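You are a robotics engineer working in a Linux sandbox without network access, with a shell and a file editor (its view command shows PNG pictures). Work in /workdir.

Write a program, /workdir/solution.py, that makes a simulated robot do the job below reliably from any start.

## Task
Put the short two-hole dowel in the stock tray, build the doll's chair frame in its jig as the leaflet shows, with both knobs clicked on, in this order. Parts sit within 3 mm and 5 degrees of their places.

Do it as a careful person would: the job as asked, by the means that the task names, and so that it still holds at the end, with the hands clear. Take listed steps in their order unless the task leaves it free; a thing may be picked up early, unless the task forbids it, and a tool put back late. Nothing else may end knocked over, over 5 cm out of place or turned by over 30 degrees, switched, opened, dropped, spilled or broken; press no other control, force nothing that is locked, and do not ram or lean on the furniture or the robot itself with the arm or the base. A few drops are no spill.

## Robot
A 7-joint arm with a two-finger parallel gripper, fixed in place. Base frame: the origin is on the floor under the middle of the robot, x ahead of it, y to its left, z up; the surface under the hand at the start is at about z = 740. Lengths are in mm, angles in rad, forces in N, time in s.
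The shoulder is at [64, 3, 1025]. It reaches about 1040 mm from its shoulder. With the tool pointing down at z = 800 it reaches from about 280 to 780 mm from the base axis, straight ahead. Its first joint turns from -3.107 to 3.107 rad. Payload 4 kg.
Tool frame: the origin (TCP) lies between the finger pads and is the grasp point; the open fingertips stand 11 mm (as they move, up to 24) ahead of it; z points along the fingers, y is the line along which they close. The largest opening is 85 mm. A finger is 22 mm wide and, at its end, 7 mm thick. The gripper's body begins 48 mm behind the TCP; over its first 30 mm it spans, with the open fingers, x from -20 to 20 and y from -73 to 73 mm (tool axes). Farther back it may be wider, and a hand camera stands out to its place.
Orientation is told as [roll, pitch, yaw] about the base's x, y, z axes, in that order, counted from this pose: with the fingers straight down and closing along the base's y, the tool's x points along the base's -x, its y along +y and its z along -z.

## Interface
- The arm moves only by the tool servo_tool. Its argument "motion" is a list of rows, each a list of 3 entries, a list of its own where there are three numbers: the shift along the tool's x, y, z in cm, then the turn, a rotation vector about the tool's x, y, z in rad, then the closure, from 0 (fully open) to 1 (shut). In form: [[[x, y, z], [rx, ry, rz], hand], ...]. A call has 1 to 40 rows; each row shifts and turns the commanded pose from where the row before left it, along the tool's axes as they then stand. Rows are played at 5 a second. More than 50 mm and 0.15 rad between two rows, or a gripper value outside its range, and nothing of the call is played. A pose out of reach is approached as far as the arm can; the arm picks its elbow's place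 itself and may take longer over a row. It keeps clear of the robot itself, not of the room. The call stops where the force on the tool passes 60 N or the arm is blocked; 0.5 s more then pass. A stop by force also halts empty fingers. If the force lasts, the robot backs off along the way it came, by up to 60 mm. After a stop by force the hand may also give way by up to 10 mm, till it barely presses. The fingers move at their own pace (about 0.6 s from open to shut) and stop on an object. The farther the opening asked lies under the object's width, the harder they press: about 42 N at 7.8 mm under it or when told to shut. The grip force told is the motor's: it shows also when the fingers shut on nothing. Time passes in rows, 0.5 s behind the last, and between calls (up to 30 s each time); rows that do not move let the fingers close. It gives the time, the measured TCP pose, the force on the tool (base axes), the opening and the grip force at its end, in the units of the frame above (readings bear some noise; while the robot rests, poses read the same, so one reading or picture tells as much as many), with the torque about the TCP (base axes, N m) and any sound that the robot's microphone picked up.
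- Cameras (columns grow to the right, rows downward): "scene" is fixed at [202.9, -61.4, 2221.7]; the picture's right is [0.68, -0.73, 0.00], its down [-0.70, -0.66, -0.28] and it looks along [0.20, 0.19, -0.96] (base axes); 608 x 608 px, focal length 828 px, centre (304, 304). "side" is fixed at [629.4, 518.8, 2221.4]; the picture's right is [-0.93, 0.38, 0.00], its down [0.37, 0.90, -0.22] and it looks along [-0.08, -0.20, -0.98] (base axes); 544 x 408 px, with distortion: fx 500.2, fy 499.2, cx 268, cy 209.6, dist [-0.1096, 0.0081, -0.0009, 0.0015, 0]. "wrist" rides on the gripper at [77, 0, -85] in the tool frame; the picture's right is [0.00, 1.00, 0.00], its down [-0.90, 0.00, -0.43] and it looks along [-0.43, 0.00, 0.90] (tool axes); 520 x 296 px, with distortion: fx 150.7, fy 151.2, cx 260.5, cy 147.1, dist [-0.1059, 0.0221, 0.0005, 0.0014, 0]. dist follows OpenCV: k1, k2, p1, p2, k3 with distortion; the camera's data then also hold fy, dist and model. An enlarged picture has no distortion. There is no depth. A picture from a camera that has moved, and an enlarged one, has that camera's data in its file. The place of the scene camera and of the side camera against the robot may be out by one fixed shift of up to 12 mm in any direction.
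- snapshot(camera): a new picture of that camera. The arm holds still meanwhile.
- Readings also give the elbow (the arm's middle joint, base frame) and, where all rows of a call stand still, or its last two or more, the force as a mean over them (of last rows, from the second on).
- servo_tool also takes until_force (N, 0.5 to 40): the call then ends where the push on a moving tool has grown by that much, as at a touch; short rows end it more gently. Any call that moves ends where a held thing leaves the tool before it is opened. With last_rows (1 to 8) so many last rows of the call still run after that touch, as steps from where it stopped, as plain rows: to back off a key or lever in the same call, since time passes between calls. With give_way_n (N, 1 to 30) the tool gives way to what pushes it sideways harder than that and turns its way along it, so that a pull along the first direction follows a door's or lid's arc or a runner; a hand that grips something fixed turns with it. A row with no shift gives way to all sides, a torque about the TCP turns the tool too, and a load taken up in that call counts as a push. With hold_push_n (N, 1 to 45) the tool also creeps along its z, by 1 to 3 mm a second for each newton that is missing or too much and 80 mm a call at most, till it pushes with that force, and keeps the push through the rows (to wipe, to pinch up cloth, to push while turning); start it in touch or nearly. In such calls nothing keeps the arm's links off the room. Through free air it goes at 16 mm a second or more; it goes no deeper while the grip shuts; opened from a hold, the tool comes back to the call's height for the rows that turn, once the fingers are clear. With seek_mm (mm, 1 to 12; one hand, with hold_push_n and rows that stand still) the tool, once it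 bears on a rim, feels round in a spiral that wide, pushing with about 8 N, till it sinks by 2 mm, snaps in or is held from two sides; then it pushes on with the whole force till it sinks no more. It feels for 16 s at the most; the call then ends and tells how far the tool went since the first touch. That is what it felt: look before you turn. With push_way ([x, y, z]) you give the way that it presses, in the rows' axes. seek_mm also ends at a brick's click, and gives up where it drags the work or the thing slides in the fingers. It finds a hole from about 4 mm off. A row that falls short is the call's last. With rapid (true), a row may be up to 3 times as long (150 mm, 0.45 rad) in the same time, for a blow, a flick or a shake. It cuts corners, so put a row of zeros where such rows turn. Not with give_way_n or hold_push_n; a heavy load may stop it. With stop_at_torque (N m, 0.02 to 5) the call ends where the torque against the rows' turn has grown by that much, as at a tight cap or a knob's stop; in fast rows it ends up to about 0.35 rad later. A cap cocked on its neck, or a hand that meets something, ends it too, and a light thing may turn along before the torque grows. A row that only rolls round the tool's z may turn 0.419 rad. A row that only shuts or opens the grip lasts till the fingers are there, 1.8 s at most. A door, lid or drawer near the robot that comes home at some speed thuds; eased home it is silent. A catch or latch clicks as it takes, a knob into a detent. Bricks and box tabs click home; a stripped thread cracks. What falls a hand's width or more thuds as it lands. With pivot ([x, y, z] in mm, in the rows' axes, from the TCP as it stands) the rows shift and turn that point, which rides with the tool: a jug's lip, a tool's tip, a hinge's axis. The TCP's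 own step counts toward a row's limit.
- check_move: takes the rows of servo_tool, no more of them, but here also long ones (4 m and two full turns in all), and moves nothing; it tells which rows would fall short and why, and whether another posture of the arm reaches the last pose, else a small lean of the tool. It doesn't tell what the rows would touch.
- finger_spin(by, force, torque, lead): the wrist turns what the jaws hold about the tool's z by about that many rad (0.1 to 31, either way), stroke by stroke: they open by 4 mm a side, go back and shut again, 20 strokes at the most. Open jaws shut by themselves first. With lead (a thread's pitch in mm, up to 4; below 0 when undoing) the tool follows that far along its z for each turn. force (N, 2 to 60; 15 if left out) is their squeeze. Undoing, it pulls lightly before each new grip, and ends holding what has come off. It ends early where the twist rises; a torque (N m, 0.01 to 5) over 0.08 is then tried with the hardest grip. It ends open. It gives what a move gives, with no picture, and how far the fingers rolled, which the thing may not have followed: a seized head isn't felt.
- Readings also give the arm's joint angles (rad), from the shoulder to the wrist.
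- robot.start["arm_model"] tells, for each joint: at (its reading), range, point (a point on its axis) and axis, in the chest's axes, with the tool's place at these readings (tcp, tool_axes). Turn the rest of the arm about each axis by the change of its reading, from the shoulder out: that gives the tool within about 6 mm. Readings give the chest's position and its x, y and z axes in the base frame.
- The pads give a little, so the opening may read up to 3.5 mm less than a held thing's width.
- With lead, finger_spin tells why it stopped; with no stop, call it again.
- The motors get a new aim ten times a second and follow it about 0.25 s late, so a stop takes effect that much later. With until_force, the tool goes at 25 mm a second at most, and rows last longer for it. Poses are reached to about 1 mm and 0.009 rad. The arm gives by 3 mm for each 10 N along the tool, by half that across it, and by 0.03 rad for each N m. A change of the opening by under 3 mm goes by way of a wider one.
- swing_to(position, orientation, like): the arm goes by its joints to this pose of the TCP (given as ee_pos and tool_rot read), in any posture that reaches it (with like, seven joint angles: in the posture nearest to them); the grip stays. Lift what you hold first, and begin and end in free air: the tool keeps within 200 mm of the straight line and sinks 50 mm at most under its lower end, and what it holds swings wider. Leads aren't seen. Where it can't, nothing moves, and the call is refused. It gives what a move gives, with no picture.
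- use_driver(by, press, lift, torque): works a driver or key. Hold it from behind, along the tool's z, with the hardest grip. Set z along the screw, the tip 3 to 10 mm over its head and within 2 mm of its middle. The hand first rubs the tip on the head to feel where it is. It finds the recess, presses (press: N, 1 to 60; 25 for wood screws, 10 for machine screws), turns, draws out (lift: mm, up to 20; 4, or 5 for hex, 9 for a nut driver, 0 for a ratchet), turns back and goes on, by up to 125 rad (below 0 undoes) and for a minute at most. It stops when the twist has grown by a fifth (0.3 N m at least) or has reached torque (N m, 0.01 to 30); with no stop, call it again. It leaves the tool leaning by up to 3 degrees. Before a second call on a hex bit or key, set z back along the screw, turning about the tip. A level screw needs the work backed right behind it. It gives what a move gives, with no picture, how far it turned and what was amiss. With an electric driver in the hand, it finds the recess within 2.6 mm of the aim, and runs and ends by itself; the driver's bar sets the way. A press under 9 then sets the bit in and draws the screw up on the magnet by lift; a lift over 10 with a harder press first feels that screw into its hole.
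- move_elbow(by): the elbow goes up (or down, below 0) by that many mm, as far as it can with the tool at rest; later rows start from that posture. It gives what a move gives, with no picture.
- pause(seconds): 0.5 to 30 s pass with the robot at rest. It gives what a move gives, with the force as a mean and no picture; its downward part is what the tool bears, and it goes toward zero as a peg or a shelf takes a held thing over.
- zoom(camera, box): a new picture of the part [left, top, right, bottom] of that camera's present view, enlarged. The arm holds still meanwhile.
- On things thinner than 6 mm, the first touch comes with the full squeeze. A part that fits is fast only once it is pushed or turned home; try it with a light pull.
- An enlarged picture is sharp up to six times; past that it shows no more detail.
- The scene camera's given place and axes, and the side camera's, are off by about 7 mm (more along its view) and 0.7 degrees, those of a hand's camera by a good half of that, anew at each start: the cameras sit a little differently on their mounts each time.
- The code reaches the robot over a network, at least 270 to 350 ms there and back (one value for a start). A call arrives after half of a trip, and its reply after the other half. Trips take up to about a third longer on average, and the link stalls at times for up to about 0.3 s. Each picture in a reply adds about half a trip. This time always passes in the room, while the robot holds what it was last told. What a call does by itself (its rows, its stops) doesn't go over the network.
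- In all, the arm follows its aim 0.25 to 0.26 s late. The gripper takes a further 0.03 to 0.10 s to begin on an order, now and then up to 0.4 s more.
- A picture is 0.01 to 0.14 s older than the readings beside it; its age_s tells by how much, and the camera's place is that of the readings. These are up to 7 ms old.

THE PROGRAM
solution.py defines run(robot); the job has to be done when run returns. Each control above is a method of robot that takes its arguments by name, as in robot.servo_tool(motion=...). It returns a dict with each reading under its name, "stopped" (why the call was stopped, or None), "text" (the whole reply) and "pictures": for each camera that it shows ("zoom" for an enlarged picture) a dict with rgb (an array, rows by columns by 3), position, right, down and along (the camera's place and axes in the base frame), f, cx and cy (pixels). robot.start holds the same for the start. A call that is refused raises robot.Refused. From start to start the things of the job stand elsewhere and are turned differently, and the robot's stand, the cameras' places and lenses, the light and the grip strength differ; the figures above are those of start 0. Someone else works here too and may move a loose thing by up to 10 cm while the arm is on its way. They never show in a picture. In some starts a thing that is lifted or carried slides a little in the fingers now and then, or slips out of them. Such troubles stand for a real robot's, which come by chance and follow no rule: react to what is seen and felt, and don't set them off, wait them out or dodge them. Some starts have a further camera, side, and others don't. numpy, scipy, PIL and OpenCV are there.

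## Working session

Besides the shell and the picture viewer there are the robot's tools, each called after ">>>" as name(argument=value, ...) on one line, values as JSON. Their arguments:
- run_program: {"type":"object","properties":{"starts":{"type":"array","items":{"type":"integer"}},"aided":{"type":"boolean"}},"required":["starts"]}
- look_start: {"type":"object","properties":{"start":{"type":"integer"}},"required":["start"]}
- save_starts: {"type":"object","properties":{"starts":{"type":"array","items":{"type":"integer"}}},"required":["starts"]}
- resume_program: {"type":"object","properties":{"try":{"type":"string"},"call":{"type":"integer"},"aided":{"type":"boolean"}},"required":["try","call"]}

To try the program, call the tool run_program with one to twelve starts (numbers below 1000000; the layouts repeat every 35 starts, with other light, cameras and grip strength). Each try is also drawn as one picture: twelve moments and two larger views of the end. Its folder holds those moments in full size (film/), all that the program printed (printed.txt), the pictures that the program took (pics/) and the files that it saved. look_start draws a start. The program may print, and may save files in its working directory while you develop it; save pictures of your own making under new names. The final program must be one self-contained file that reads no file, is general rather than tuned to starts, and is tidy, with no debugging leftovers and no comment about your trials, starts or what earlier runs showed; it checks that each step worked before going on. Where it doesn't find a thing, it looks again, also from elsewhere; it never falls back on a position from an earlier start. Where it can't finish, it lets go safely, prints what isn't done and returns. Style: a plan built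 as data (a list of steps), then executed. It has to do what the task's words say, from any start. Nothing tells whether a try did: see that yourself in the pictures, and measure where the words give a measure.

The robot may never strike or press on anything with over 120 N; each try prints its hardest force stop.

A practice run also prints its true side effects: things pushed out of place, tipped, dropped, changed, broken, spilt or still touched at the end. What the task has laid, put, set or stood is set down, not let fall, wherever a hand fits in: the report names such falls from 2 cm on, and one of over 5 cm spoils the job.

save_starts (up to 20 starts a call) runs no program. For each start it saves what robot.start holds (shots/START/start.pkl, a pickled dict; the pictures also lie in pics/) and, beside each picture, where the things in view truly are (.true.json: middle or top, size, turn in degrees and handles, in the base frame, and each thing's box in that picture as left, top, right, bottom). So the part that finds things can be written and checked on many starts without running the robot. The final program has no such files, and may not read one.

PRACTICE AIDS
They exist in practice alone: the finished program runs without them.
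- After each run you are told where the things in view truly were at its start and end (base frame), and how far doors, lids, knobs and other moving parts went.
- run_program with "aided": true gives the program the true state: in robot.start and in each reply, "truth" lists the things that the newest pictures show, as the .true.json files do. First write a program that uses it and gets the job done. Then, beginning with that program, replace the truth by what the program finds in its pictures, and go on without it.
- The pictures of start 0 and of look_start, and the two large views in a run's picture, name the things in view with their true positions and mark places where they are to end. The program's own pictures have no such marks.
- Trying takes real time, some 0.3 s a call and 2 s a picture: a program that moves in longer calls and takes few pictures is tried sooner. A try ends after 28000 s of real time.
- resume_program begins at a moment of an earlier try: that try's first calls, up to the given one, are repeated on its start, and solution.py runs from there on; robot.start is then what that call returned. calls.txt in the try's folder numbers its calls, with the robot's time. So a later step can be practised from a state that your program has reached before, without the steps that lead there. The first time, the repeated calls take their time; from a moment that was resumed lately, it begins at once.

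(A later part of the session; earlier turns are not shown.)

```bash
cd /workdir && cat src/60_bench.py src/70_plan.py
```

```text
# ---------------------------------------------------------------- knowing the bench

WHOLE_PICTURE = (0.0, 0.0, 1.0, 1.0)
PAST_THE_FINGERS = (0.2, 0.0, 0.8, 0.58)
SIGHT = unit([-0.1, 0.0, 1.0])  # in tool axes: the middle of what the camera sees past the fingers
BARS = (BAR, RAIL, DOWEL)
STOCK = ((TRAY, 1), (BAR, 3), (ROD, 2), (RACK, 1), (ORANGE_BEAD, 2), (GREEN_BEAD, 2), (SLEEVE, 2), (KNOB, 2))


class Eye:
    """The hand camera."""

    def __init__(self, robot, arm):
        self.robot, self.arm = robot, arm
        self.lens = robot.start["pictures"]["wrist"]
        self.size = np.array(self.lens["rgb"].shape[1::-1], float)
        axes = frame_on(self.lens["along"], self.lens["right"])
        self.mount = arm.pose.inverse() @ Pose(self.lens["position"], axes)

    def shoot(self, box):
        picture = self.robot.zoom(camera="wrist", box=(np.tile(self.size, 2) * box).tolist())["pictures"]["zoom"]
        return View(picture, self.arm.pose, self.arm.opening, self.mount)

    def close_up(self, points, margin):
        """A picture that takes in the points with a margin in mm round them."""
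        local = (self.arm.pose @ self.mount).local(np.reshape(points, (-1, 3)))
        local[:, 2] = np.maximum(local[:, 2], 15)
        local = (local[:, None] + corners((-margin, -margin, 0), (margin, margin, 0))).reshape(-1, 3)
        flat = local[:, :2] / local[:, 2:]
        square = np.minimum(np.sum(flat ** 2, 1, keepdims=True), 3)
        k1, k2 = self.lens["dist"][:2]
        pixels = flat * (1 + k1 * square + k2 * square ** 2) * self.lens["f"] + (self.lens["cx"], self.lens["cy"])
        low, high = (pixels / self.size).clip(0, 1).min(0), (pixels / self.size).clip(0, 1).max(0)
        half = max((high - low).max() / 2, 1 / 12)
        middle = ((low + high) / 2).clip(half, 1 - half)
        return self.shoot(np.clip([*(middle - half), *(middle + half)], 0, 1))

    def aimed_at(self, target, distance, R):
        return Pose(target - R @ (distance * SIGHT + self.mount.p), R)

    def calibrate(self, sightings):
        """Finds the camera's true place on the hand, and the jig's, from where each view shows the jig."""
        jig = standing(azimuth_of(sightings[0][1].R[:, 0])).shifted(sightings[0][1].p)
        found = [(view, edges(view, JIG, pose, 0.7, view.hidden)) for view, pose in sightings]

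        def guess(x):
            return self.mount @ Pose(x[:3], turn(x[3:6])), Pose(jig.p + x[6:9], turn(x[9] * UP) @ jig.R)

        def misses(x):
            mount, pose = guess(x)
            result = []
            for view, (points, normals, targets, distinct, _) in found:
                view.camera = view.tool @ mount
                result.append(distinct * np.sum(normals * (targets - view.project(pose.place(points))), 1))
            return np.concatenate(result + [x[:6] / (8, 8, 8, 0.015, 0.015, 0.015)])

        rough = least_squares(misses, np.zeros(10), x_scale="jac").x
        self.mount, pose = guess(least_squares(misses, rough, loss="soft_l1", f_scale=0.3, x_scale="jac").x)
        return pose


@dataclass
class Way:
    """A pose that the arm can take, the posture for it and what it costs."""
    pose: Pose
    posture: np.ndarray
    cost: float


class Bench:
    """The table and what is on it, and the arm's way round it."""

    def __init__(self, robot):
        self.arm = Arm(robot)
        self.eye = Eye(robot, self.arm)
        self.scene = robot.start["pictures"]["scene"]
        self.table = self.jig = None
        self.things = []
        self.load = None  # the thing in the fingers, with its pose in tool axes
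        self.headroom = TABLE_Z + 200  # what has not been seen is taken to reach this high

    def loose(self, *shapes):
        return [thing for thing in self.things if thing.shape in shapes and not thing.fixed]

    def solids(self, *ignored):
        return (self.table.walls() if self.table else []) + [
            solid for thing in self.things if thing not in ignored for solid in thing.solids()]

    def travel(self, ways):
        """Goes by the cheapest of the ways that has a clear route, and returns it."""
        skin = np.vstack([hand_skin(self.arm.opening)] + ([self.load.skin()] if self.load else []))
        solids = self.solids() + [half_space(self.headroom * UP, UP)]
        for way in sorted(ways, key=lambda way: way.cost + EFFORT * self.arm.effort(way.posture))[:60]:
            route = self.arm.room(way.posture[None], skin, solids)[0] > 10 and self.arm.route(way.posture, skin, solids)
            if route and self.arm.swing(route, way.pose):
                return way
        raise Trouble("there is no clear way to go")

    def go_to_one_of(self, poses, costs):
        p, R = np.array([[pose.p] for pose in poses]), np.array([[pose.R] for pose in poses])
        self.travel([Way(poses[index], q[0], costs[index] + cost) for index, q, cost in self.arm.postures(p, R)])
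        self.arm.rest()

    def look_from(self, target, distance, slant=0.0, azimuth=None):
        """Brings the camera to look at the target, about as far and as tilted as asked."""
        poses, costs = [], []
        for heading, tilt, stretch in product(np.arange(-180, 180, 15) * DEG, np.arange(-15, 61, 15) * DEG,
                                              (1, 1.25, 1.6)):
            poses.append(self.eye.aimed_at(target, distance * stretch, hand_frame(heading, tilt)))
            astray = 0 if azimuth is None else angle_between(level(heading), level(azimuth))
            costs.append(5 * abs(tilt - slant) + 4 * (stretch - 1) + 1.5 * astray)
        self.go_to_one_of(poses, costs)

    def look_at_frame(self, slant):
        """Brings the camera over the jig, with the jig lying across the picture."""
        across, middle = azimuth_of(self.jig.pose.R[:, 1]), self.jig.pose.place(2 * ROD_HALF * UP)
        choices = list(product((0, np.pi), (0, -25 * DEG, 25 * DEG), (0, 15 * DEG)))
        self.go_to_one_of([self.eye.aimed_at(middle, 195, hand_frame(across + half_turn + swerve, slant + tilt))
                           for half_turn, swerve, tilt in choices],
                          [1.4 * abs(swerve) + 1.2 * tilt for _, swerve, tilt in choices])

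    def coloured(self, view):
        hulls = [thing.pose.place(hull) for thing in self.things for hull in thing.shape.hulls]
        view.learn_colours(self.table.grid(0, 6), view.hidden | view.cover(hulls, 2.0))
        return view

    def masks(self, views, thing=None):
        """What the hand and the things above this thing hide in each view; without one, all that is known."""
        others = [other for other in self.things if other is not thing and other.shape not in (JIG, TRAY)]
        hulls = [other.pose.place(hull) for other in others for hull in other.shape.hulls]
        hulls = [hull for hull in hulls if thing is None or hull[:, 2].max() > thing.pose.p[2] + 5]
        carried = [self.load.pose.place(hull) for hull in self.load.shape.hulls] if self.load else []
        return [view.hidden | view.cover(hulls + [view.tool.place(hull) for hull in carried], 1.0) for view in views]

    def survey(self):
        """Finds everything on the table, and calibrates the camera on the way."""
        views = self.find_bearings() + self.jig_views() + self.table_views()
        self.calibrate(views)
        leaflet = self.loose(LEAFLET)[0]
        leaflet.pose = find_leaflet(views, self.table) or leaflet.pose
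        self.take_stock(views, self.table)
        self.headroom = self.table.pose.p[2] + 55

    def find_bearings(self):
        """Finds table, leaflet and jig from high above the place that the scene camera is aimed at."""
        eye, along = self.scene["position"], self.scene["along"]
        near = eye + along * (TABLE_Z - eye[2]) / along[2]
        base = self.arm.kin.shoulder
        outward = azimuth_of(near - base)
        for reach, sideways in ((460, 0), (400, 0.2), (500, -0.2)):
            views = []
            place = base + reach * level(outward + sideways) + (TABLE_Z + 340 - base[2]) * UP
            for tilt in (0.55, 0.2):
                self.go_to_one_of([Pose(place, hand_frame(outward, tilt))], [0])
                view = self.eye.shoot(WHOLE_PICTURE)
                view.learn_colours(Table(Pose(near, np.eye(3)), np.array([220, 220])).grid(0, 10), view.hidden)
                views.append(view)
            table = find_table(views, near, base)
            leaflet = find_leaflet(views, table)
            self.things = [Thing(LEAFLET, leaflet)] if leaflet else []
            jig = locate(views, self.masks(views), table, table, JIG)
            if jig and leaflet and table.half.min() > 300:
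                self.table, self.jig = table, Thing(JIG, jig, fixed=True)
                self.things.append(self.jig)
                self.headroom = TABLE_Z + 80
                return views
        raise Trouble("table, leaflet and jig were not found")

    def jig_views(self):
        """Pictures of the jig from above and from two sides."""
        outward = azimuth_of(self.jig.pose.p - self.arm.kin.shoulder)
        views = []
        for heading, slant, distance in ((0, 0, 200), (-70, 45, 250), (70, 45, 250)):
            self.look_from(self.jig.pose.place(JIG_HEIGHT * UP), distance, slant * DEG, outward + heading * DEG)
            views.append(self.coloured(self.eye.close_up(self.jig.pose.place(JIG.hulls[0]), 15)))
        return views

    def table_views(self):
        """Pictures that cover the table."""
        views = []
        for x, y in ((-0.62, 0.25), (-0.62, -0.55), (0, -0.55), (0, 0.05), (0.62, 0.2), (0.62, -0.55)):
            self.look_from(self.table.pose.place((*(self.table.half * (x, y)), 0)), 380)
            views.append(self.coloured(self.eye.shoot(PAST_THE_FINGERS)))
        return views

    def views_round(self, place, distance, azimuth=None):
        """Pictures of a place from above and from either side of the azimuth."""
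        azimuth = azimuth_of(place - self.arm.kin.shoulder) if azimuth is None else azimuth
        views = []
        for slant, side in ((0, None), (30, 1), (30, -1)):
            self.look_from(place, distance, slant * DEG, side and azimuth + side * np.pi / 2)
            views.append(self.coloured(self.eye.shoot(PAST_THE_FINGERS)))
        return views

    def calibrate(self, views):
        """Calibrates the camera on all the views that show the jig well."""
        sightings = [(view, self.sight_jig(view)) for view in views]
        sightings = [(view, found.pose) for view, found in sightings if found.support > 0.7 and found.count > 80]
        if len(sightings) < 4:
            raise Trouble("the jig is not clear enough in the pictures to calibrate the camera on")
        self.jig.pose = self.eye.calibrate(sightings)
        self.table.pose.p[2] = self.jig.pose.p[2]
        for view in views:
            view.mount_camera(self.eye.mount)

    def sight_jig(self, view):
        stances = [standing(azimuth_of(self.jig.pose.R[:, 0]) + change * DEG) for change in range(-4, 5, 2)]
        found = search([view], [view.hidden], self.table.around(self.jig.pose.p, 170), JIG, stances, [24], 1)
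        spread = np.array([10, 10, 10, 0.02, 0.02, 0.03])
        return max((fit([view], JIG, pose, spread, reach) for pose in [self.jig.pose] + [p for _, p in found]
                    for reach in (4, 8)), key=lambda option: option.support * option.count)

    def missing(self):
        """The shapes of the things that should be on the table, but whose place is not known."""
        known = [thing.shape for thing in self.things + [self.load] if thing]
        known = [BAR if shape in BARS else shape for shape in known]
        return [shape for shape, count in STOCK for _ in range(count - known.count(shape))]

    def take_stock(self, views, area):
        """Adds the missing things that the views show in the area."""
        for shape in self.missing():
            pose = locate(views, self.masks(views), self.table, area, shape)
            if pose:
                thing = Thing(shape, pose)
                if shape is BAR:
                    thing.shape, thing.pose = find_holes(views, self.masks(views, thing), pose)
                self.things.append(thing)

    def tell_bars_apart(self):
        for bar in self.loose(BAR):
            views = self.views_round(bar.pose.p, 260, azimuth_of(bar.pose.axis))
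            hidden = self.masks(views, bar)
            bar.shape, bar.pose = find_holes(views, hidden, refit(views, hidden, BAR, bar.pose, 9).pose)

    def search_for(self, shape, place=None):
        """Looks for missing things of this shape, first round the place, then all over the table."""
        shape = BAR if shape in BARS else shape
        if place is not None and shape in self.missing():
            area = self.table.around(place, 260)
            self.take_stock(self.views_round(area.pose.p, 330), area)
        if shape in self.missing():
            self.take_stock(self.table_views(), self.table)

    def find_again(self, things):
        """Forgets where these things were and looks for them."""
        self.things = [thing for thing in self.things if thing not in things]
        for thing in things:
            self.search_for(thing.shape, thing.pose.p)

    def gone_from_view(self):
        """The loose things that a picture from here shows to have left their places."""
        view = self.coloured(self.eye.shoot(WHOLE_PICTURE))
        gone = []
        for thing in self.loose(TRAY, *BARS, ROD, ORANGE_BEAD, GREEN_BEAD, SLEEVE, KNOB):
            share, seen = colour_share([view], self.masks([view], thing), thing.shape, thing.pose)
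            near = length(thing.pose.p - view.camera.p) < 400
            if near and seen > max(2 * thing.shape.radius * thing.shape.half, 250) and share < 0.25:
                gone.append(thing)
        return gone

    def measure(self, thing, reach=4.0):
        """Fits a thing to a close picture from here."""
        view = self.eye.close_up(thing.pose.place(np.vstack(thing.shape.hulls)), 12)
        views = [self.coloured(view) if thing.shape is TRAY else view]
        return refit(views, self.masks(views, thing), thing.shape, thing.pose, reach, rise=0.3)

    def seen_in_place(self, thing, least_support, tolerance=5.0):
        """The thing's pose measured anew, if a close picture shows it where it should be."""
        seen = self.measure(thing)
        return seen.pose if seen.support > least_support and length(seen.pose.p - thing.pose.p) < tolerance else None

    def confirm(self, thing):
        """Makes sure from here that the thing and its neighbours are where they were."""
        gone = self.gone_from_view()
        pose = self.seen_in_place(thing, 0.5 if thing.shape is TRAY else 0.8)
        if not pose:
            gone = [thing] + [other for other in gone if other is not thing]
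        if gone:
            self.find_again(gone)
            raise Trouble("the %s was not where it had been" % gone[0].shape.name)
        thing.pose = pose

# ---------------------------------------------------------------- choosing grips

FINGER_GAP = 3.5  # between each open finger and the thing
LEAST_ROOM = 2.4
LEAST_ABOVE_TABLE = 1.7
PICK_RISE = 80.0


@dataclass
class Grip:
    pose: Pose  # the thing's, in tool axes
    cost: float


@dataclass
class Hold(Way):
    """A way to have a gripped thing at a pose; the way's own pose is straight above that."""
    grip: Grip = None
    tool: Pose = None
    thing: Thing = None


def open_for(shape):
    return 2 * (shape.radius + FINGER_GAP)


def grip_pose(lean, roll, along, x, z):
    """A thing whose axis leans from the wrist towards the camera, and crosses the pads at (x, z)."""
    R = turn([0, np.pi - lean, 0]) @ turn(roll * UP)
    return Pose(np.array([x, 0, z]) - along * R[:, 2], R)


def grips_for(shape, final):
    """The grips worth trying, best first. A final grip is one to fit the thing in with."""
    if shape in BARS:
        leans, best_lean = (45, 60, 72, 82, 90, 98, 108, 120, 135), 90
        places = (0, -6, 6, -13, 13, -22, 22, -34, 34) + (() if final else (-75, 75, -100, 100, -122, 122))
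    elif shape is ROD:
        leans, best_lean, places = (55, 65, 75, 85, -65, -75), 70, (-10, -30, 10, 30, 75)
    elif shape is KNOB:
        leans, best_lean, places = (0, 15, 30, 45, 60, 75, -15, -30), 20, (0, 3)
    else:
        leans, best_lean = (0, 15, 30, 42, 53, 60, 70, -40, -50), 45
        places = (8, 22, -8) if shape is SLEEVE else (0,)
    rolls = (0, -8, 8, -16, 16, -24, 24, -34, 34) if shape is RAIL and final else (0,)
    pad_points = list(product((0,) if shape.half > 30 else (0, -4.5, 4.5), (9, 14, 17.5, 19.5, 22)))
    grips = []
    for lean, roll, along, (x, z) in product(np.array(leans) * DEG, np.array(rolls) * DEG, places, pad_points):
        pose = grip_pose(lean, roll, along, x, z)
        beyond = fingertip(2 * shape.radius) - z
        margin = beyond * abs(np.sin(lean)) + 5 * abs(np.cos(lean)) if shape.half > 30 else min(beyond, 11 - abs(x))
        if margin < 4 or (shape is RAIL and final and not shows_a_hole(pose)):
            continue
        cost = abs(lean - best_lean * DEG) + abs(roll) + abs(along - places[0]) / 60 + 5 / margin
        grips.append(Grip(pose, cost))
    return sorted(grips, key=lambda grip: grip.cost)


def shows_a_hole(pose):
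    """Whether the camera sees an inner hole of a rail that has this pose in tool axes."""
    x, _, z = pose.place((RAIL_RADIUS, 0, SOCKET_X))
    return -45 * DEG < np.arctan2(x - 77, z + 85) < 13 * DEG


def likenesses(shape, pose, by_holes):
    """The poses in which a thing looks the same, or does so but for its holes."""
    ends = [pose] if shape in (ROD, KNOB) else [pose, pose @ END_FOR_END]
    if by_holes:
        return [end @ standing(roll) for end in ends for roll in (0, np.pi)]
    ends = [Pose(end.p, frame_on(end.axis, UP if abs(end.axis[2]) < 0.9 else None)) for end in ends]
    return [end @ standing(roll) for end in ends for roll in np.arange(0, 360, 10) * DEG]


def aligned(pose, goal, by_holes=False):
    """The likeness of the goal that a thing at this pose reaches by the least turn."""
    if by_holes:
        return min(likenesses(RAIL, goal, True), key=lambda other: length(rotvec_of(pose.R.T @ other.R)))
    return Pose(goal.p, frame_on(goal.axis * np.sign(goal.axis @ pose.axis), pose.R[:, 0]))


class Planner:
    """Finds grips with which a thing can be both picked up and put where it is wanted."""

    def __init__(self, bench):
        self.bench, self.arm = bench, bench.arm

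    def holds(self, thing, grips, poses, rise, costs=None):
        """All clear ways, by straight descent, to have the thing in one of the grips at one of the poses."""
        R = np.einsum("vij,gkj->gvik", [pose.R for pose in poses], [grip.pose.R for grip in grips])
        p = np.array([pose.p for pose in poses]) - np.einsum("gvij,gj->gvi", R, [grip.pose.p for grip in grips])
        skin, solids = hand_skin(open_for(thing.shape)), self.bench.solids(thing)
        g, v = np.nonzero((R[..., 2, 2] < -0.03) & (np.abs(R[..., 2, 1]) < 0.6))
        p, R = p[g, v], R[g, v]
        keep = (p[:, 2] + (R[:, 2] @ skin[:, :3].T - skin[:, 3]).min(1)
                > self.bench.table.pose.p[2] + LEAST_ABOVE_TABLE)
        room = np.where(keep, np.inf, 0.0)
        for height in (0, 25, rise / 2, rise):
            keep = room > LEAST_ROOM
            room[keep] = np.minimum(room[keep], clearance(p[keep] + height * UP, R[keep], skin, solids))
        g, v, p, R, room = (values[room > LEAST_ROOM] for values in (g, v, p, R, room))
        if not len(g):
            return []
        heights = np.array([rise, rise / 2, 0])[:, None] * UP
        found = self.arm.postures(p[:, None] + heights, np.repeat(R[:, None], 3, axis=1))
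        if not found:
            return []
        arm_room = self.arm.forearm_room(np.array([q[-1] for _, q, _ in found]), solids)
        extra = 8 / room + 1.2 * np.abs(R[:, 2, 1]) + (0 if costs is None else np.array(costs)[v])
        return [Hold(Pose(p[i] + rise * UP, R[i]), q[0], cost + extra[i], grips[g[i]], Pose(p[i], R[i]), thing)
                for (i, q, cost), free in zip(found, arm_room) if free > 15]

    def picks(self, thing, targets, rise, final, costs=None):
        """The ways to pick the thing up for one of the targets, with the cost of the whole move."""
        grips = grips_for(thing.shape, final)
        poses = likenesses(thing.shape, thing.pose, final and thing.shape is RAIL)
        askew = [4 * np.arccos(min(abs(pose.R[:, 0] @ thing.pose.R[:, 0]), 1)) * (thing.shape is RAIL) for pose in poses]
        batch = max(3000 // max(len(poses), len(targets)), 8)
        found = []
        for first in range(0, len(grips), batch):
            if found and min(pick.cost for pick in found) < grips[first].cost + 2.5:
                break
            picks = self.holds(thing, grips[first:first + batch], poses, PICK_RISE, askew)
            usable = list({id(pick.grip): pick.grip for pick in picks}.values())
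            puts = self.holds(thing, usable, targets, rise, costs) if usable else []
            for grip in usable:
                ends = [put for put in puts if put.grip is grip]
                postures, prices = np.array([put.posture for put in ends]), [put.cost for put in ends]
                for pick in (pick for pick in picks if ends and pick.grip is grip):
                    pick.cost += grip.cost + np.min(prices + EFFORT * self.arm.effort(postures, pick.posture))
                    found.append(pick)
        return found

    def free_places(self, thing):
        """Poses for a thing on a clear and handy part of the table, and what each one costs."""
        table, shape = self.bench.table, thing.shape
        spots = Table(table.pose, table.half - 60).grid(0, 35).reshape(-1, 3)
        solids = self.bench.solids(thing)
        outward = azimuth_of(self.bench.jig.pose.p - self.arm.kin.shoulder)
        stances = [(lying(outward + change * DEG, shape.radius), 0) for change in range(0, 180, 30)]
        if shape is ROD:
            stances = [(lying(outward + change * DEG, 9), 0) for change in range(0, 360, 60)]
        elif shape.half < 100:
            stances = [(standing(0, shape.half), 0)] + [(stance, 4) for stance, _ in stances[::3]]
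        places = []
        for stance, penalty in stances:
            along = np.linspace(-shape.half, shape.half, 9)[:, None] * stance.axis
            points = spots[:, None] + stance.p + along
            room = np.min([solid.distance(points).min(1) for solid in solids], axis=0) - shape.radius
            on_table = (np.abs(table.pose.local(points)[..., :2]) < table.half - 30).all((1, 2))
            cost = (penalty + 60 / room.clip(1, 70) + np.abs(length(spots - self.arm.kin.shoulder) - 600) / 150
                    + length(spots - thing.pose.p) / 600)
            cost[~on_table | (room < 14)] = np.inf
            places += [(stance.shifted(spots[i]), cost[i]) for i in np.argsort(cost)[:2] if np.isfinite(cost[i])]
        places = [(pose, cost + 4 * np.arccos(min(abs(pose.R[2, 0]), 1)) * (shape is RAIL))
                  for place, cost in places for pose in likenesses(shape, place, False)]
        if not places:
            raise Trouble("there is no free place on the table")
        return zip(*places)
```

```bash
cd /workdir && cat src/80_job.py
```

```text
# ---------------------------------------------------------------- the job

@dataclass(frozen=True)
class Step:
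    text: str
    shape: Shape
    how: str  # "lay" in the tray, "stand" in a socket, "thread" on the rods or "click" on a tip
    side: int  # -1 or 1 for one of the rods, 0 for both or neither
    foot: float  # how high above the table the part's underside comes to rest

    @property
    def depth(self):
        """How far the part sinks from where it first meets the tray, socket or rod."""
        return {"lay": TRAY_HEIGHT, "stand": JIG_HEIGHT}.get(self.how, TIP_HEIGHT) - self.foot

    @property
    def rise(self):
        """How high above its seat the part is brought in."""
        return {"lay": PICK_RISE, "stand": ROD_HALF + 45}.get(self.how, self.depth + 28)


def both(text, shape, how, foot):
    return [Step(text % which, shape, how, side, foot) for which, side in (("first", -1), ("second", 1))]


STACK = SOCKET_FLOOR + np.cumsum([ROD_FOOT, 25, 22, 68, 22])
TIP_HEIGHT = SOCKET_FLOOR + 2 * ROD_HALF

PLAN = [
    Step("put the two-hole dowel in the stock tray", DOWEL, "lay", 0, TRAY_FLOOR),
    *both("stand the %s rod in the jig", ROD, "stand", SOCKET_FLOOR),
    Step("thread the lower rail on by its inner holes", RAIL, "thread", 0, STACK[0]),
    *both("thread the %s orange bead on", ORANGE_BEAD, "thread", STACK[1]),
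    *both("thread the %s sleeve on", SLEEVE, "thread", STACK[2]),
    *both("thread the %s green bead on", GREEN_BEAD, "thread", STACK[3]),
    Step("thread the upper rail on by its inner holes", RAIL, "thread", 0, STACK[4]),
    *both("click the %s knob on", KNOB, "click", TIP_HEIGHT - KNOB_BORE),
]

SQUEEZE = 9.0  # how far under a thing's width the opening is asked
ATTEMPTS = 10
STROKES = 6
PROBES = [(0, 0), (0, 0), (0, 1), (0, -1), (1, 0), (-1, 0)]  # where to try a mouth, in the jig's axes


class Builder:
    """Carries out the steps."""

    def __init__(self, robot):
        self.bench = Bench(robot)
        self.arm, self.eye = self.bench.arm, self.bench.eye
        self.planner = Planner(self.bench)
        self.tips = {}  # where the tips of the standing rods were last seen
        self.taken_from = None  # where the load was picked up
        self.engaged = False  # whether the load is in its socket or on its rod

    # ---- where things go

    def tray(self):
        self.bench.search_for(TRAY)
        if not self.bench.loose(TRAY):
            raise Trouble("the tray was not found")
        return self.bench.loose(TRAY)[0]

    def seat(self, step):
        base = self.tray() if step.how == "lay" else self.bench.jig
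        if step.shape in BARS:
            return base.pose @ lying(0, step.foot + RAIL_RADIUS)
        return base.pose @ standing(0, step.foot + step.shape.half).shifted([step.side * SOCKET_X, 0, 0])

    def seats(self, step):
        return likenesses(step.shape, self.seat(step), step.shape is RAIL)

    def entry(self, step):
        """The part's pose where it first meets the tray, socket or rod."""
        pose = self.seat(step).shifted(step.depth * UP)
        if step.how in ("lay", "stand"):
            return pose
        if step.side:
            return Pose(np.append(self.tips[step.side][:2], pose.p[2]), pose.R)
        middle, span = (self.tips[1] + self.tips[-1]) / 2, self.tips[1] - self.tips[-1]
        return lying(azimuth_of(span), 0).shifted(np.append(middle[:2], pose.p[2]))

    # ---- picking up

    def fetch(self, step):
        """Picks up a part for the step, or else moves one to a better place."""
        bench = self.bench
        if step.shape in BARS:
            bench.search_for(BAR)
            bench.tell_bars_apart()
        elif not bench.loose(step.shape):
            bench.search_for(step.shape)
        parts = bench.loose(step.shape)
        if not parts:
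            bench.find_again(bench.loose(BAR))
            raise Trouble("no %s was found" % step.shape.name)
        picks = [pick for part in parts for pick in self.planner.picks(part, self.seats(step), step.rise, True)]
        if picks:
            return self.pick_up(picks)
        for part in parts:
            places, costs = self.planner.free_places(part)
            picks += self.planner.picks(part, places, PICK_RISE, False, costs)
        if not picks:
            bench.find_again(parts)
            raise Trouble("the %s cannot be gripped where it lies" % step.shape.name)
        self.pick_up(picks)
        self.set_aside()
        raise Trouble("the %s had to be moved first" % step.shape.name)

    def pick_up(self, picks):
        bench, arm = self.bench, self.arm
        arm.grip(open_for(picks[0].thing.shape))
        pick = bench.travel(picks)
        thing = pick.thing
        arm.rest()
        bench.confirm(thing)
        tool = aligned(pick.tool @ pick.grip.pose, thing.pose) @ pick.grip.pose.inverse()
        arm.move(tool.shifted(45 * UP))
        touched = arm.feel(tool.shifted(6 * UP), force=5, step=4) or arm.feel(tool, force=5, step=1.5)
        if touched or not bench.seen_in_place(thing, 0.5):
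            arm.move(arm.aim.shifted(30 * UP), pick.pose)
            bench.find_again([thing] + [other for other in bench.gone_from_view() if other is not thing])
            raise Trouble("the %s did not come between the fingers" % thing.shape.name)
        arm.grip(2 * thing.shape.radius - SQUEEZE)
        held = arm.pose.inverse() @ thing.pose
        bench.things.remove(thing)
        self.taken_from = thing.pose.p
        bench.load = Thing(thing.shape, held.shifted([0, -held.p[1], 0]))
        self.check_load()
        mouths = [thing.pose.place(curve.mean(0)) for curve, _, _ in thing.shape.marks]
        for rack in bench.loose(RACK):
            if mouths and rack.distance(np.array(mouths)).min() < 5:
                self.work_loose(rack)
        arm.move(arm.aim.shifted(20 * UP), pick.pose, step=12)
        self.check_load()

    def work_loose(self, rack):
        """Lifts the load a little. If the rack has caught in one of its holes, rolls it off stroke by stroke."""
        bench, arm, load = self.bench, self.arm, self.bench.load
        tool, pose = arm.aim, arm.pose @ load.pose
        axis = pose.axis * np.sign(np.cross(pose.axis, UP) @ (rack.pose.p - pose.p))
        points = bench.table.around(pose.p, 200).grid(RACK_TOP, 2).reshape(-1, 3)
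        points = points[rack.distance(points) < 4]
        for stroke in range(STROKES):
            before = self.eye.shoot(WHOLE_PICTURE)
            arm.move(arm.aim.shifted(14 * UP), step=3)
            if not rides_along(before, self.eye.shoot(WHOLE_PICTURE), points, bench.masks([before], rack)[0]):
                return
            arm.move(arm.aim.shifted(-14 * UP), step=3)
            arm.grip(open_for(load.shape))
            back, forth = (tool.swung(pose.p, side * 20 * DEG * axis) for side in (-1, 1))
            arm.feel(back.shifted(5.5 * stroke * np.cross(axis, UP)), force=6, step=4)
            arm.grip(0)
            arm.feel(forth.shifted(5.5 * (stroke + 1) * np.cross(axis, UP)), force=10, step=1)
            self.check_load()
        self.let_go(PICK_RISE)
        bench.search_for(load.shape, pose.p)
        raise Trouble("the %s is caught on the rack" % load.shape.name)

    def holding(self):
        return self.bench.load and -4.5 < self.arm.opening - 2 * self.bench.load.shape.radius < 2.5

    def check_load(self):
        if not self.holding():
            raise Trouble("the %s is not in the fingers" % self.bench.load.shape.name)

    def measure_load(self):
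        """Finds how the part sits in the fingers, from pictures of what tells most about it."""
        self.check_load()
        load, tool = self.bench.load, self.arm.pose
        pose = tool @ load.pose
        views = [self.eye.close_up(pose.place(np.vstack(load.shape.hulls)), 8)]
        spots = {ROD: (-ROD_HALF + 13,), RAIL: (SOCKET_X, -SOCKET_X)}.get(load.shape, ())
        views += [self.eye.close_up(pose.place(z * UP), 24) for z in spots]
        found = fit_held(views, load.shape, pose)
        if found.support < 0.5:
            raise Trouble("the %s cannot be made out in the fingers" % load.shape.name)
        load.pose = tool.inverse() @ found.pose

    # ---- putting down

    def carry_to(self, poses, rise, costs=None):
        """Brings the load straight above one of the poses, and returns that one."""
        load = self.bench.load
        raised = [pose.shifted(3 * UP) for pose in poses]
        hold = self.bench.travel(self.planner.holds(load, [Grip(load.pose, 0)], raised, rise - 3, costs))
        self.arm.rest()
        self.check_load()
        return (hold.tool @ load.pose).shifted(-3 * UP)

    def tool_for(self, pose, by_holes=False):
        """The tool's pose that brings the load to this pose."""
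        load = self.bench.load
        return aligned(self.arm.pose @ load.pose, pose, by_holes) @ load.pose.inverse()

    def let_go(self, rise):
        """Opens the fingers and draws them straight up."""
        self.arm.grip(open_for(self.bench.load.shape))
        self.bench.load, self.engaged = None, False
        self.arm.move(self.arm.aim.shifted(12 * UP), self.arm.aim.shifted(rise * UP), step=20)

    def set_aside(self):
        """Sets the load down on a clear part of the table, and looks where it has come to rest."""
        load = self.bench.load
        places, costs = self.planner.free_places(load)
        tool = self.tool_for(self.carry_to(places, PICK_RISE, costs))
        if not self.arm.feel(tool.shifted(6 * UP), force=4, step=4):
            self.arm.feel(tool.shifted(-15 * UP), force=3, step=1)
        thing = Thing(load.shape, self.arm.pose @ load.pose)
        self.let_go(PICK_RISE)
        self.bench.find_again([thing])

    def fit_in(self, step):
        """Brings the load to its seat and lets go of it there."""
        self.carry_to(self.seats(step), step.rise)
        if step.how == "lay":
            self.bench.confirm(self.tray())
        if not any(self.enter(step, probe) for probe in PROBES):
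            self.arm.move(self.tool_for(self.seat(step), step.shape is RAIL).shifted(step.rise * UP))
            self.set_aside()
            raise Trouble("the %s did not go in, and was set aside" % step.shape.name)
        if step.how == "click":
            self.press_home(step)
        else:
            self.sink(step)
        self.let_go(step.rise)

    def enter(self, step, probe):
        """Measures the load beside its way in, and feels it past the mouth; tells whether it went."""
        arm, jig, by_holes = self.arm, self.bench.jig.pose, step.shape is RAIL
        above = self.tool_for(self.entry(step), by_holes).shifted(18 * UP)
        towards_robot = jig.R[:, 1] * np.sign(jig.local(arm.kin.shoulder)[1])
        arm.move(above, above.shifted(30 * towards_robot * (step.how in ("thread", "click"))))
        self.measure_load()
        offset = jig.R @ (*probe, 0) * (1.6 if step.how == "stand" else 2.6)
        tool = self.tool_for(self.entry(step), by_holes).shifted(offset)
        arm.move(tool.shifted(14 * UP), tool.shifted(5 * UP))
        weight = arm.force[2]
        blocked = arm.feel(tool.shifted(-7 * UP), force=7, step=1.5) and arm.pose.p[2] > tool.p[2] - 5
        if step.shape is RAIL and not blocked:  # a rail that rests on one tip swings at a very light push
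            arm.rest(5)
            blocked = arm.force[2] > weight + 1.3
        self.engaged = not blocked
        self.check_load()
        if blocked:
            arm.move(tool.shifted(10 * UP), step=5)
        else:
            self.bench.load.pose = self.bench.load.pose.shifted(-offset @ tool.R)
        return not blocked

    def sink(self, step):
        """Lowers the load to its seat. Where it binds, it is rocked until it has righted itself."""
        arm, load = self.arm, self.bench.load
        tool = self.tool_for(self.seat(step), step.shape is RAIL)
        for force in (5, 5, 6, 8, 10, 12):
            bound = arm.feel(tool.shifted(6 * UP), force, step=4) or arm.feel(tool.shifted(-10 * UP), force, step=1.2)
            self.check_load()
            if not bound or arm.pose.p[2] < tool.p[2] + (4 if force < 6 else 14):
                return
            pose = arm.pose @ load.pose
            if step.shape is RAIL:
                arm.rock(pose.p, pose.axis, 4.5 * DEG)
            arm.rock(pose.p, arm.pose.R[:, 1], 2.5 * DEG)
        raise Trouble("the %s binds" % step.shape.name)

    def press_home(self, step):
        """Presses a knob down until it snaps."""
        arm = self.arm
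        tool = self.tool_for(self.seat(step))
        arm.sounds.clear()
        for force in (7, 12, 18):
            arm.feel(tool.shifted(-force * UP), force, step=1)
            if any("snap" in sound or "click" in sound for sound in arm.sounds):
                return
            self.check_load()
        raise Trouble("the knob did not click")

    # ---- checking

    def inspect(self, step):
        """Looks whether the step's part is in its seat, from a second side if the first leaves doubt."""
        bench = self.bench
        part = Thing(BAR if step.how == "lay" else step.shape, self.seat(step), fixed=True)
        bench.things.append(part)
        for slant in (40, 25) if step.how == "click" else (0, 35):
            if step.how == "lay":
                bench.look_from(part.pose.p, 260, slant * DEG, azimuth_of(part.pose.axis) + np.pi / 2)
            else:
                bench.look_at_frame(slant * DEG)
            pose = bench.seen_in_place(part, 0.55, 15 if step.how == "lay" else 5)
            if pose:
                return pose
        bench.things.remove(part)
        return None

    def see_tips(self, step, part):
        """Measures where the rods' tips are, now that the step's part stands at this pose."""
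        if step.how in ("lay", "click"):
            return
        jig = self.bench.jig.pose
        for side in {step.side, *self.tips} - {0}:
            if step.foot == STACK[-1]:  # the upper rail leaves too little of them to see, but holds them
                self.tips[side] = part.p + side * SOCKET_X * part.axis * np.sign(part.axis @ jig.R[:, 0])
                continue
            foot = jig @ standing(0, SOCKET_FLOOR).shifted([side * SOCKET_X, 0, 0])
            view = self.eye.close_up(foot.place(ROD_TIP.hulls[0]), 10)
            found = fit([view], ROD_TIP, foot, np.array([0.2, 0.2, 0.2, 0.02, 0.02, 0]), 5)
            self.tips[side] = (found.pose if found.support > 0.6 else foot).place(2 * ROD_HALF * UP)

    # ---- one step from start to end

    def carry_out(self, step):
        for _ in range(ATTEMPTS):
            try:
                if not self.bench.load:
                    self.fetch(step)
                self.fit_in(step)
            except Trouble as why:
                print("%s: %s" % (step.text, why))
                if not self.recover(step):
                    continue
            seen = self.inspect(step)
            if seen:
                return self.see_tips(step, seen)
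            print("%s: the %s is not in its place" % (step.text, step.shape.name))
            self.bench.search_for(step.shape, (self.seat(step).p + self.taken_from) / 2)
        raise Trouble("all attempts to %s failed" % step.text)

    def recover(self, step):
        """Frees the hand of a load that is lost or stuck; tells whether that may be in its seat."""
        load, engaged = self.bench.load, self.engaged
        if load and (engaged or not self.holding()):
            thing = Thing(load.shape, self.arm.pose @ load.pose)
            over_seat = length((thing.pose.p - self.seat(step).p)[:2]) < 15
            self.let_go(max(30, (self.seat(step).p[2] + step.rise if over_seat else TABLE_Z + 100) - thing.pose.p[2]))
            if over_seat:
                return True
            self.bench.search_for(load.shape, (thing.pose.p + self.taken_from) / 2)
        return False

    def stand_down(self):
        """Sets down whatever is still in the fingers."""
        try:
            if self.holding():
                self.set_aside()
        except Trouble:
            if self.holding():
                self.arm.feel(self.arm.aim.shifted((TABLE_Z - self.arm.aim.p[2]) * UP), force=4, step=3)
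                self.let_go(PICK_RISE)


def run(robot):
    builder, remaining = Builder(robot), list(PLAN)
    try:
        builder.bench.survey()
        while remaining:
            builder.carry_out(remaining[0])
            remaining.pop(0)
    except Trouble as why:
        print("Stopped: %s. Not done: %s." % (why, "; ".join(step.text for step in remaining)))
        builder.stand_down()
```

```bash
cd /workdir && cat dev/log.py dev/recs.py dev/build.sh dev/lg.sh dev/stats.py dev/plan.py dev/resume.py; ls runs
```

```text
# ---- development logging
import pickle as _pk, time as _time, traceback as _tb, functools as _ft
np.set_printoptions(precision=1, suppress=True, linewidth=200)
_LOG = []; _REC = []; _D = [0]; _T = [0.0]; _CALL = [0]
def _l(*a): _LOG.append('%6.1f #%-4d %s%s' % (_T[0], _CALL[0], '  ' * _D[0], ' '.join(str(x) for x in a)))
class _Proxy:
    def __init__(s, r): s.r = r; s.start = r.start; s.Refused = r.Refused; s.truth = None
    def __getattr__(s, n):
        f = getattr(s.r, n)
        def g(**k):
            try: r = f(**k)
            except s.r.Refused as e:
                _l('REFUSED', n, e); raise
            _CALL[0] += 1; _T[0] = r.get('t', _T[0])
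            if 'truth' in r: s.truth = r['truth']
            o = {a: b for a, b in k.items() if a not in ('motion', 'like', 'position', 'orientation', 'box', 'camera')}
            if n in ('zoom', 'snapshot'): _l('.', n, 'rec', len(_REC))
            else:
                ex = {a: b for a, b in r.items() if a not in ('t','ee_pos','tool_rot','ft_force','mean force','wrist_torque','grip_width','gripper_force','joint angles','stopped','text','pictures','truth','elbow','chest position','chest axes') and not a.startswith('joints allow')}
                _l('.', n, len(k.get('motion', [])), o or '', np.array(r['ee_pos']), 'F', np.array(r.get('mean force', r['ft_force'])), 'w', r['grip_width'], r['gripper_force'], r['stopped'] or '', ex or '')
                if r['stopped'] or ex: _TXT.append((_CALL[0], r['text']))
            return r
        return g
_TXT = []
def _show(x):
    if isinstance(x, Fit): return 'Fit(%s ax%s sup %.2f n%d)' % (x.pose.p, (x.pose.axis * 100), x.support, x.count)
    if isinstance(x, Thing): return '<%s %s>' % (x.shape.name, x.pose.p)
    if isinstance(x, Step): return x.text
    if isinstance(x, Shape): return x.name
    if isinstance(x, Hold):
        G = x.grip.pose
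        return 'Hold(lean %.0f roll %.0f p%s tilt %.0f yroll %.0f cost %.1f q%s)' % (np.degrees(np.arctan2(G.axis[0], -G.axis[2])), np.degrees(np.arcsin(G.R[1, 0])), G.p, np.degrees(np.arccos(-x.tool.R[2, 2])), np.degrees(np.arcsin(x.tool.R[2, 1])), x.cost, x.posture)
    if isinstance(x, Pose): return 'Pose(%s ax%s)' % (x.p, x.axis * 100)
    if isinstance(x, (list, tuple)): return '[%s]' % ', '.join(_show(y) for y in x) if len(x) < 4 else '[%d]' % len(x)
    if isinstance(x, (bool, np.bool_, int, float, np.ndarray, str)): return str(x)
    return ''
def _wrap(owner, name):
    f = owner[name] if isinstance(owner, dict) else getattr(owner, name)
    def g(*a, **k):
        _l('>', name, *[_show(x) for x in a]); _D[0] += 1; t0 = _time.process_time()
        try:
            r = f(*a, **k)
        except Trouble as e:
            _D[0] -= 1; _l('!', name, e); raise
        _D[0] -= 1; t0 = _time.process_time() - t0
        if r is not None or t0 > 3: _l('<', name, _show(r), 'cpu %.0f' % t0 if t0 > 3 else '')
        return r
    if isinstance(owner, dict): owner[name] = g
    else: setattr(owner, name, g)
for _n, _f in list(vars(Builder).items()):
    if callable(_f) and not isinstance(_f, staticmethod) and not _n.startswith('_') and _n not in ('seats', 'seat', 'rise', 'entry', 'tray', 'holding', 'check_load', 'tool_for', 'depth'): _wrap(Builder, _n)
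for _n in ('travel', 'survey', 'take_stock', 'find_again', 'gone_from_view', 'measure', 'search_for', 'confirm'): _wrap(Bench, _n)
_fit = fit
def fit(views, shape, pose, *a, **k):
    r = _fit(views, shape, pose, *a, **k)
    if shape is ROD_TIP: _l('tip', 0, round(r.support, 2), r.count, r.pose.place(2 * ROD_HALF * UP) - pose.place(2 * ROD_HALF * UP))
    return r
_wrap(Planner, 'picks'); _wrap(globals(), 'fit_held')
_B = []
_init = Builder.__init__
def _i(self, robot): _init(self, robot); _B.append(self)
Builder.__init__ = _i
def _state(b):
    P = lambda t: t and (t.shape.name, t.pose.p.copy(), t.pose.R.copy(), t.fixed)
    return dict(things=[P(t) for t in b.things], load=P(b.load), mount=(b.eye.mount.p, b.eye.mount.R), table=b.table and (b.table.pose.p.copy(), b.table.pose.R, b.table.half), tips=dict(_B[0].tips), call=_CALL[0])
def _sh(self, box):
    r = self.robot.zoom(camera="wrist", box=(np.tile(self.size, 2) * box).tolist())
    z = r["pictures"]["zoom"]
    _REC.append(({k: v for k, v in self.arm.reply.items() if k not in ('pictures', 'text')}, z, _state(_B[0].bench), r.get('truth')))
    return View(z, self.arm.pose, self.arm.opening, self.mount)
Eye.shoot = _sh
_run = run
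def run(robot):
    try: _run(_Proxy(robot))
    except Exception: print(_tb.format_exc()[-900:])
    finally:
        open('log.txt', 'w').write('\n'.join(_LOG) + '\n')
        open('texts.txt', 'w').write('\n'.join('#%d %s' % t for t in _TXT) + '\n')
        _pk.dump((robot.start, _REC, _state(_B[0].bench)), open('rec.pkl', 'wb'))
        print('t', _T[0], 'calls', _CALL[0], 'pics', len(_REC))
exec(open('/workdir/dev/common.py').read())
SH={s.name:s for s in list(globals().values()) if isinstance(s,Shape)}
class Fake:
    def __init__(s,st): s.start=st
_C={}
def recs(run):
    if run not in _C: _C[run]=pickle.load(open(f'runs/{run}/rec.pkl','rb'))
    return _C[run]
def at(run,i):
    """bench and view as they were at picture i"""
    st,R,_=recs(run); r,z,S,T=R[i]
    b=Bench(Fake(st)); b.eye.mount=Pose(*S['mount']); b.arm._note(r)
    mk=lambda t: t and Thing(SH[t[0]],Pose(t[1],t[2]),t[3])
    b.things=[mk(t) for t in S['things']]; b.load=mk(S['load']); b.tips=S['tips']; b.truth=T; b.headroom=795
    if S['table']: b.table=Table(Pose(*S['table'][:2]),S['table'][2]); b.jig=[t for t in b.things if t.shape is JIG][0]
    return b,View(z,b.arm.pose,b.arm.opening,b.eye.mount)
def believed(b): return b.things+([Thing(b.load.shape,b.arm.pose@b.load.pose)] if b.load else [])
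if __name__=='__main__' and sys.argv[0].endswith('recs.py'):
    run=sys.argv[1]; ims=[]; s=float(os.environ.get('S',1))
    for i in sys.argv[2:]:
        b,v=at(run,int(i)); im=draw(v,[] if os.environ.get('RAW') else believed(b),s); cv2.putText(im,i,(4,16),0,.6,(255,255,0),2); ims.append(im)
    sheet(ims,int(os.environ.get('C',2 if s>1 else 3)))
def show(v,shape,pose,hid=None,s=1.5,w=0.7):
    im=draw(v,[],s); P,n,t,d,_=edges(v,shape,pose,w,v.hidden if hid is None else hid); u=v.project(pose.place(P)); miss=np.sum(n*(t-u),1)
    for a,m,k in zip((u+.5)*s-.5,miss,d): cv2.circle(im,tuple(a.round().astype(int)),1,(0,0,255) if k<=.3 else (0,200,0) if abs(m)<1.5 else (255,0,0),-1)
    return im
def measured(run):
    import re
    L=open(f'runs/{run}/log.txt').read().split('\n'); out=[]
    for a,b in zip(L,L[1:]):
        m=re.search(r'> measure +<(.*?) \[(.*?)\]',a)
        if m and 'rec' in b: out.append((int(b.split()[-1]),m[1],np.array(m[2].split(),float)))
    return out
NAME={'tray':'tray inside','rack':'rest','rod':'rod','sleeve':'sleeve','knob':'end knob','orange bead':'bead','green bead':'bead','rail':'four','dowel':'two','rail or dowel':'hole'}
def err(T,shape,p):
    T=[t for t in T or [] if NAME.get(shape.name,'?') in t['name']]
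    return min((p-t.get('centre',t.get('top')) for t in T),key=length).round(1) if T else None
def held(run,ids,prior=None,draw_it=True):
    b,_=at(run,ids[0]); V=[at(run,i)[1] for i in ids]; P=b.arm.pose@(prior or b.load.pose); t0=time.time()
    f=fit_held(V,b.load.shape,P); G0=b.arm.pose.inverse()@P; G=b.arm.pose.inverse()@f.pose
    w=rotvec_of(G.R@G0.R.T)/DEG
    print(run,ids,b.load.shape.name,'sup %.2f n%d'%(f.support,f.count),'dp(tool)',G.p-G0.p,'swing %.1f roll %.1f'%(w[1],w@G0.axis),'p',G.p,'err',err(b.truth,b.load.shape,f.pose.p),'%.1fs'%(time.time()-t0))
    return [show(v,b.load.shape,f.pose,s=1) for v in V]
def final(run,pos=None):
    """Builder in the run's last state, with the arm as in the last logged reply"""
    st,R,S=recs(run); B=Builder(Fake(st)); b=B.bench; b.eye.mount=Pose(*S['mount']); b.arm._note(R[-1][0])
    mk=lambda t: t and Thing(SH[t[0]],Pose(t[1],t[2]),t[3])
    b.things=[mk(t) for t in S['things']]; b.load=mk(S['load']); B.tips=S['tips']; b.headroom=795
    b.table=Table(Pose(*S['table'][:2]),S['table'][2]); b.jig=[t for t in b.things if t.shape is JIG][0]
    return B
def builder(run,i):
    B=Builder(Fake(recs(run)[0])); b,v=at(run,i); B.bench,B.arm,B.eye,B.tips=b,b.arm,b.eye,b.tips; B.planner=Planner(b); return B
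cd /workdir; if [ "$1" = final ]; then cat src/*.py > solution.py; else cat src/*.py dev/log.py > solution.py; fi; python -m py_compile solution.py && wc -l solution.py
# usage: lg.sh run from to (call numbers)
awk -v a=$2 -v b=$3 '{n=substr($2,2)+0; if(n>=a&&n<=b)print}' /workdir/runs/$1/log.txt | sed -e 's/ *{"joints allow.*//' -e 's/: the force on the tool changed.*/ TOUCH/' -e 's/servo_tool/sv/' -e "s/'until_force'/uf/" | grep -v '< travel *$' | grep -v 'search_for  tray$' | tr -s ' ' | cut -c1-${4:-190}
"""python dev/stats.py RUNPREFIX...: supports by context, probes, binds, troubles"""
import sys,re,glob,collections,numpy as np
runs=sorted(r for p in sys.argv[1:] for r in glob.glob('/workdir/runs/%s*'%p))
S=collections.defaultdict(list)
for run in runs:
    try: L=open(run+'/log.txt').read().split('\n')
    except: continue
    name=run.split('/')[-1]; ctx=''; ev=[]; shape=None; prior=None
    for l in L:
        m=re.match(r' *([\d.]+) #(\d+) *?( *)([<>!.]|REFUSED|tip) (\S+) ?(.*)',l)
        if not m: continue
        t,c,_,k,f,rest=m.groups()
        if k=='>':
            if f in('confirm','inspect','pick_up','fit_in'): ctx=f
            if f=='measure': shape=re.search(r'<(.*?) \[',rest)[1]; p0=np.array(re.search(r'\[(.*?)\]',rest)[1].split(),float)
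            if f=='fit_held': shape=re.search(r'\] (.*?) Pose',rest)[1]; p0=np.array(re.search(r'Pose\(\[(.*?)\]',rest)[1].split(),float); a0=np.array(re.search(r'ax\[(.*?)\]',rest)[1].split(),float)
            if f=='enter': n=rest.split('[')[-1]; probes=locals().get('probes',0)+1
            if f=='fit_in': probes=0
            if f in('sink','press_home') and probes>1: ev.append('#%s %s probes %d'%(c,shape,probes))
            if f=='set_aside': ev.append('#%s set_aside'%c)
            if f=='sink': ctx='sink'; touches=0
            if f=='let_go':
                if ctx=='sink' and touches!=1: ev.append('#%s %s sink touches %d'%(c,shape,touches))
                ctx=''
        if k=='.' and 'stopped in row' in rest and ctx=='sink': touches+=1
        if k=='.' and f=='servo_tool' and ctx=='confirm' : ctx='grip'
        if k=='<' and f in('measure','fit_held'):
            sup=float(re.search(r'sup ([\d.]+)',rest)[1]); p=np.array(re.search(r'Fit\(\[(.*?)\]',rest)[1].split(),float); a=np.array(re.search(r'ax\[(.*?)\]',rest)[1].split(),float)
            d=np.linalg.norm(p-p0); S[('held' if f=='fit_held' else ctx,shape)].append((sup,d,'%s#%s'%(name[-7:].lstrip('_start'),c)))
            if f=='fit_held' and (d>2.5 or np.linalg.norm(a-a0)>4): ev.append('#%s %s slid %s ang %.0f sup %.2f'%(c,shape,(p-p0).round(1),np.linalg.norm(a-a0)*.573,sup))
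        if k=='tip': S[('tip','')].append((float(rest.split()[0]),np.linalg.norm(np.array(re.search(r'\[(.*?)\]',rest)[1].split(),float)),'#'+c))
        if k=='!' and f in('fetch','fit_in','inspect','survey'): ev.append('#%s ! %s'%(c,rest[:60]))
        if k=='REFUSED': ev.append('#%s refused'%c)
    print(name,'; '.join(ev))
for k in sorted(S):
    v=sorted(S[k]); d=np.array([x[1] for x in v]); print('%-8s %-12s n%-3d med %.2f dmed %.1f dmax %.1f low'%(*k,len(v),v[len(v)//2][0],np.median(d),d.max()),' '.join('%.2f(%s)'%(x[0],x[2]) for x in v[:4]))
exec(open('/workdir/dev/load.py').read())
def desc(h):
    G=h.grip.pose;return f"lean {np.degrees(np.arctan2(G.axis[0],-G.axis[2])):.0f} roll {np.degrees(np.arcsin(G.R[1,0])):.0f} p{G.p.round()} tool tilt {np.degrees(np.arccos(-h.tool.R[2,2])):.0f} yroll {np.degrees(np.arcsin(h.tool.R[2,1])):.0f} cost {h.cost:.1f}"
for r in sys.argv[1:]:
    b,V=stocked(r);B=Builder.__new__(Builder);B.bench=b;B.arm=b.arm;B.planner=Planner(b);b.arm.q=np.array(b.REC[10][0]['joint angles']);print(r)
    for st in PLAN:
        t0=time.time();seats=likenesses(st.shape,B.seat(st),st.shape is RAIL)
        per=[B.planner.picks(p,seats,st.rise,True) for p in b.loose(st.shape)];P=sum(per,[])
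        if not P:
            for p in b.loose(st.shape):
                pl,c=B.planner.free_places(p);P+=B.planner.picks(p,pl,PICK_RISE,False,c)
            print('  RELOCATE',len(P))
        if not P: print('  FAIL',st.text);continue
        h=min(P,key=lambda h:h.cost+EFFORT*b.arm.effort(h.posture));print('  ',st.shape.name,[len(x) for x in per],desc(h),round(time.time()-t0,1))
        b.things.remove(h.thing);b.things.append(Thing(st.shape,B.seat(st),True))

def resumed(robot, run, call, closure=None):
    """A Builder in the state that the run had at its last picture up to the call."""
    st, R, _ = _pk.load(open('/workdir/runs/%s/rec.pkl' % run, 'rb'))
    S = [r[2] for r in R if r[2]['call'] <= call][-1]
    now = robot.start; robot = _Proxy(robot); robot.start = st
    B = Builder(robot); b = B.bench
    SH = {s.name: s for s in list(globals().values()) if isinstance(s, Shape)}
    mk = lambda t: t and Thing(SH[t[0]], Pose(t[1], t[2]), t[3])
    b.eye.mount = Pose(*S['mount']); b.things = [mk(t) for t in S['things']]; b.load = mk(S['load']); B.tips = S['tips']; b.headroom = 795
    b.table = Table(Pose(*S['table'][:2]), S['table'][2]); b.jig = [t for t in b.things if t.shape is JIG][0]
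    b.arm._note(now); b.arm._take_aim()
    b.arm.closure = closure if closure is not None else 1 - ((2 * b.load.shape.radius - SQUEEZE) if b.load else b.arm.opening) / 85
    return B
def run(robot):
    try: main(robot)
    except Exception: print(_tb.format_exc()[-900:])
    finally:
        open('log.txt', 'w').write('\n'.join(_LOG) + '\n')
        open('texts.txt', 'w').write('\n'.join('#%d %s' % t for t in _TXT) + '\n')
        _pk.dump((_B[0].arm.robot.start, _REC, _state(_B[0].bench)), open('rec.pkl', 'wb'))
003_start0
004_start33
005_start33
006_start33
007_start0
007_start16
007_start29
007_start8
009_start0
009_start20
010_start1
010_start16
010_start2
010_start29
010_start3
010_start4
011_start1
012_start1
013_start1
014_start1
015_start1
015_start3
015_start5
015_start6
016_start0
016_start10
016_start11
016_start12
016_start16
016_start2
016_start20
016_start29
016_start4
016_start7
016_start8
016_start9
017_start20
018_start20
019_start20
020_start16
020_start20
020_start29
```

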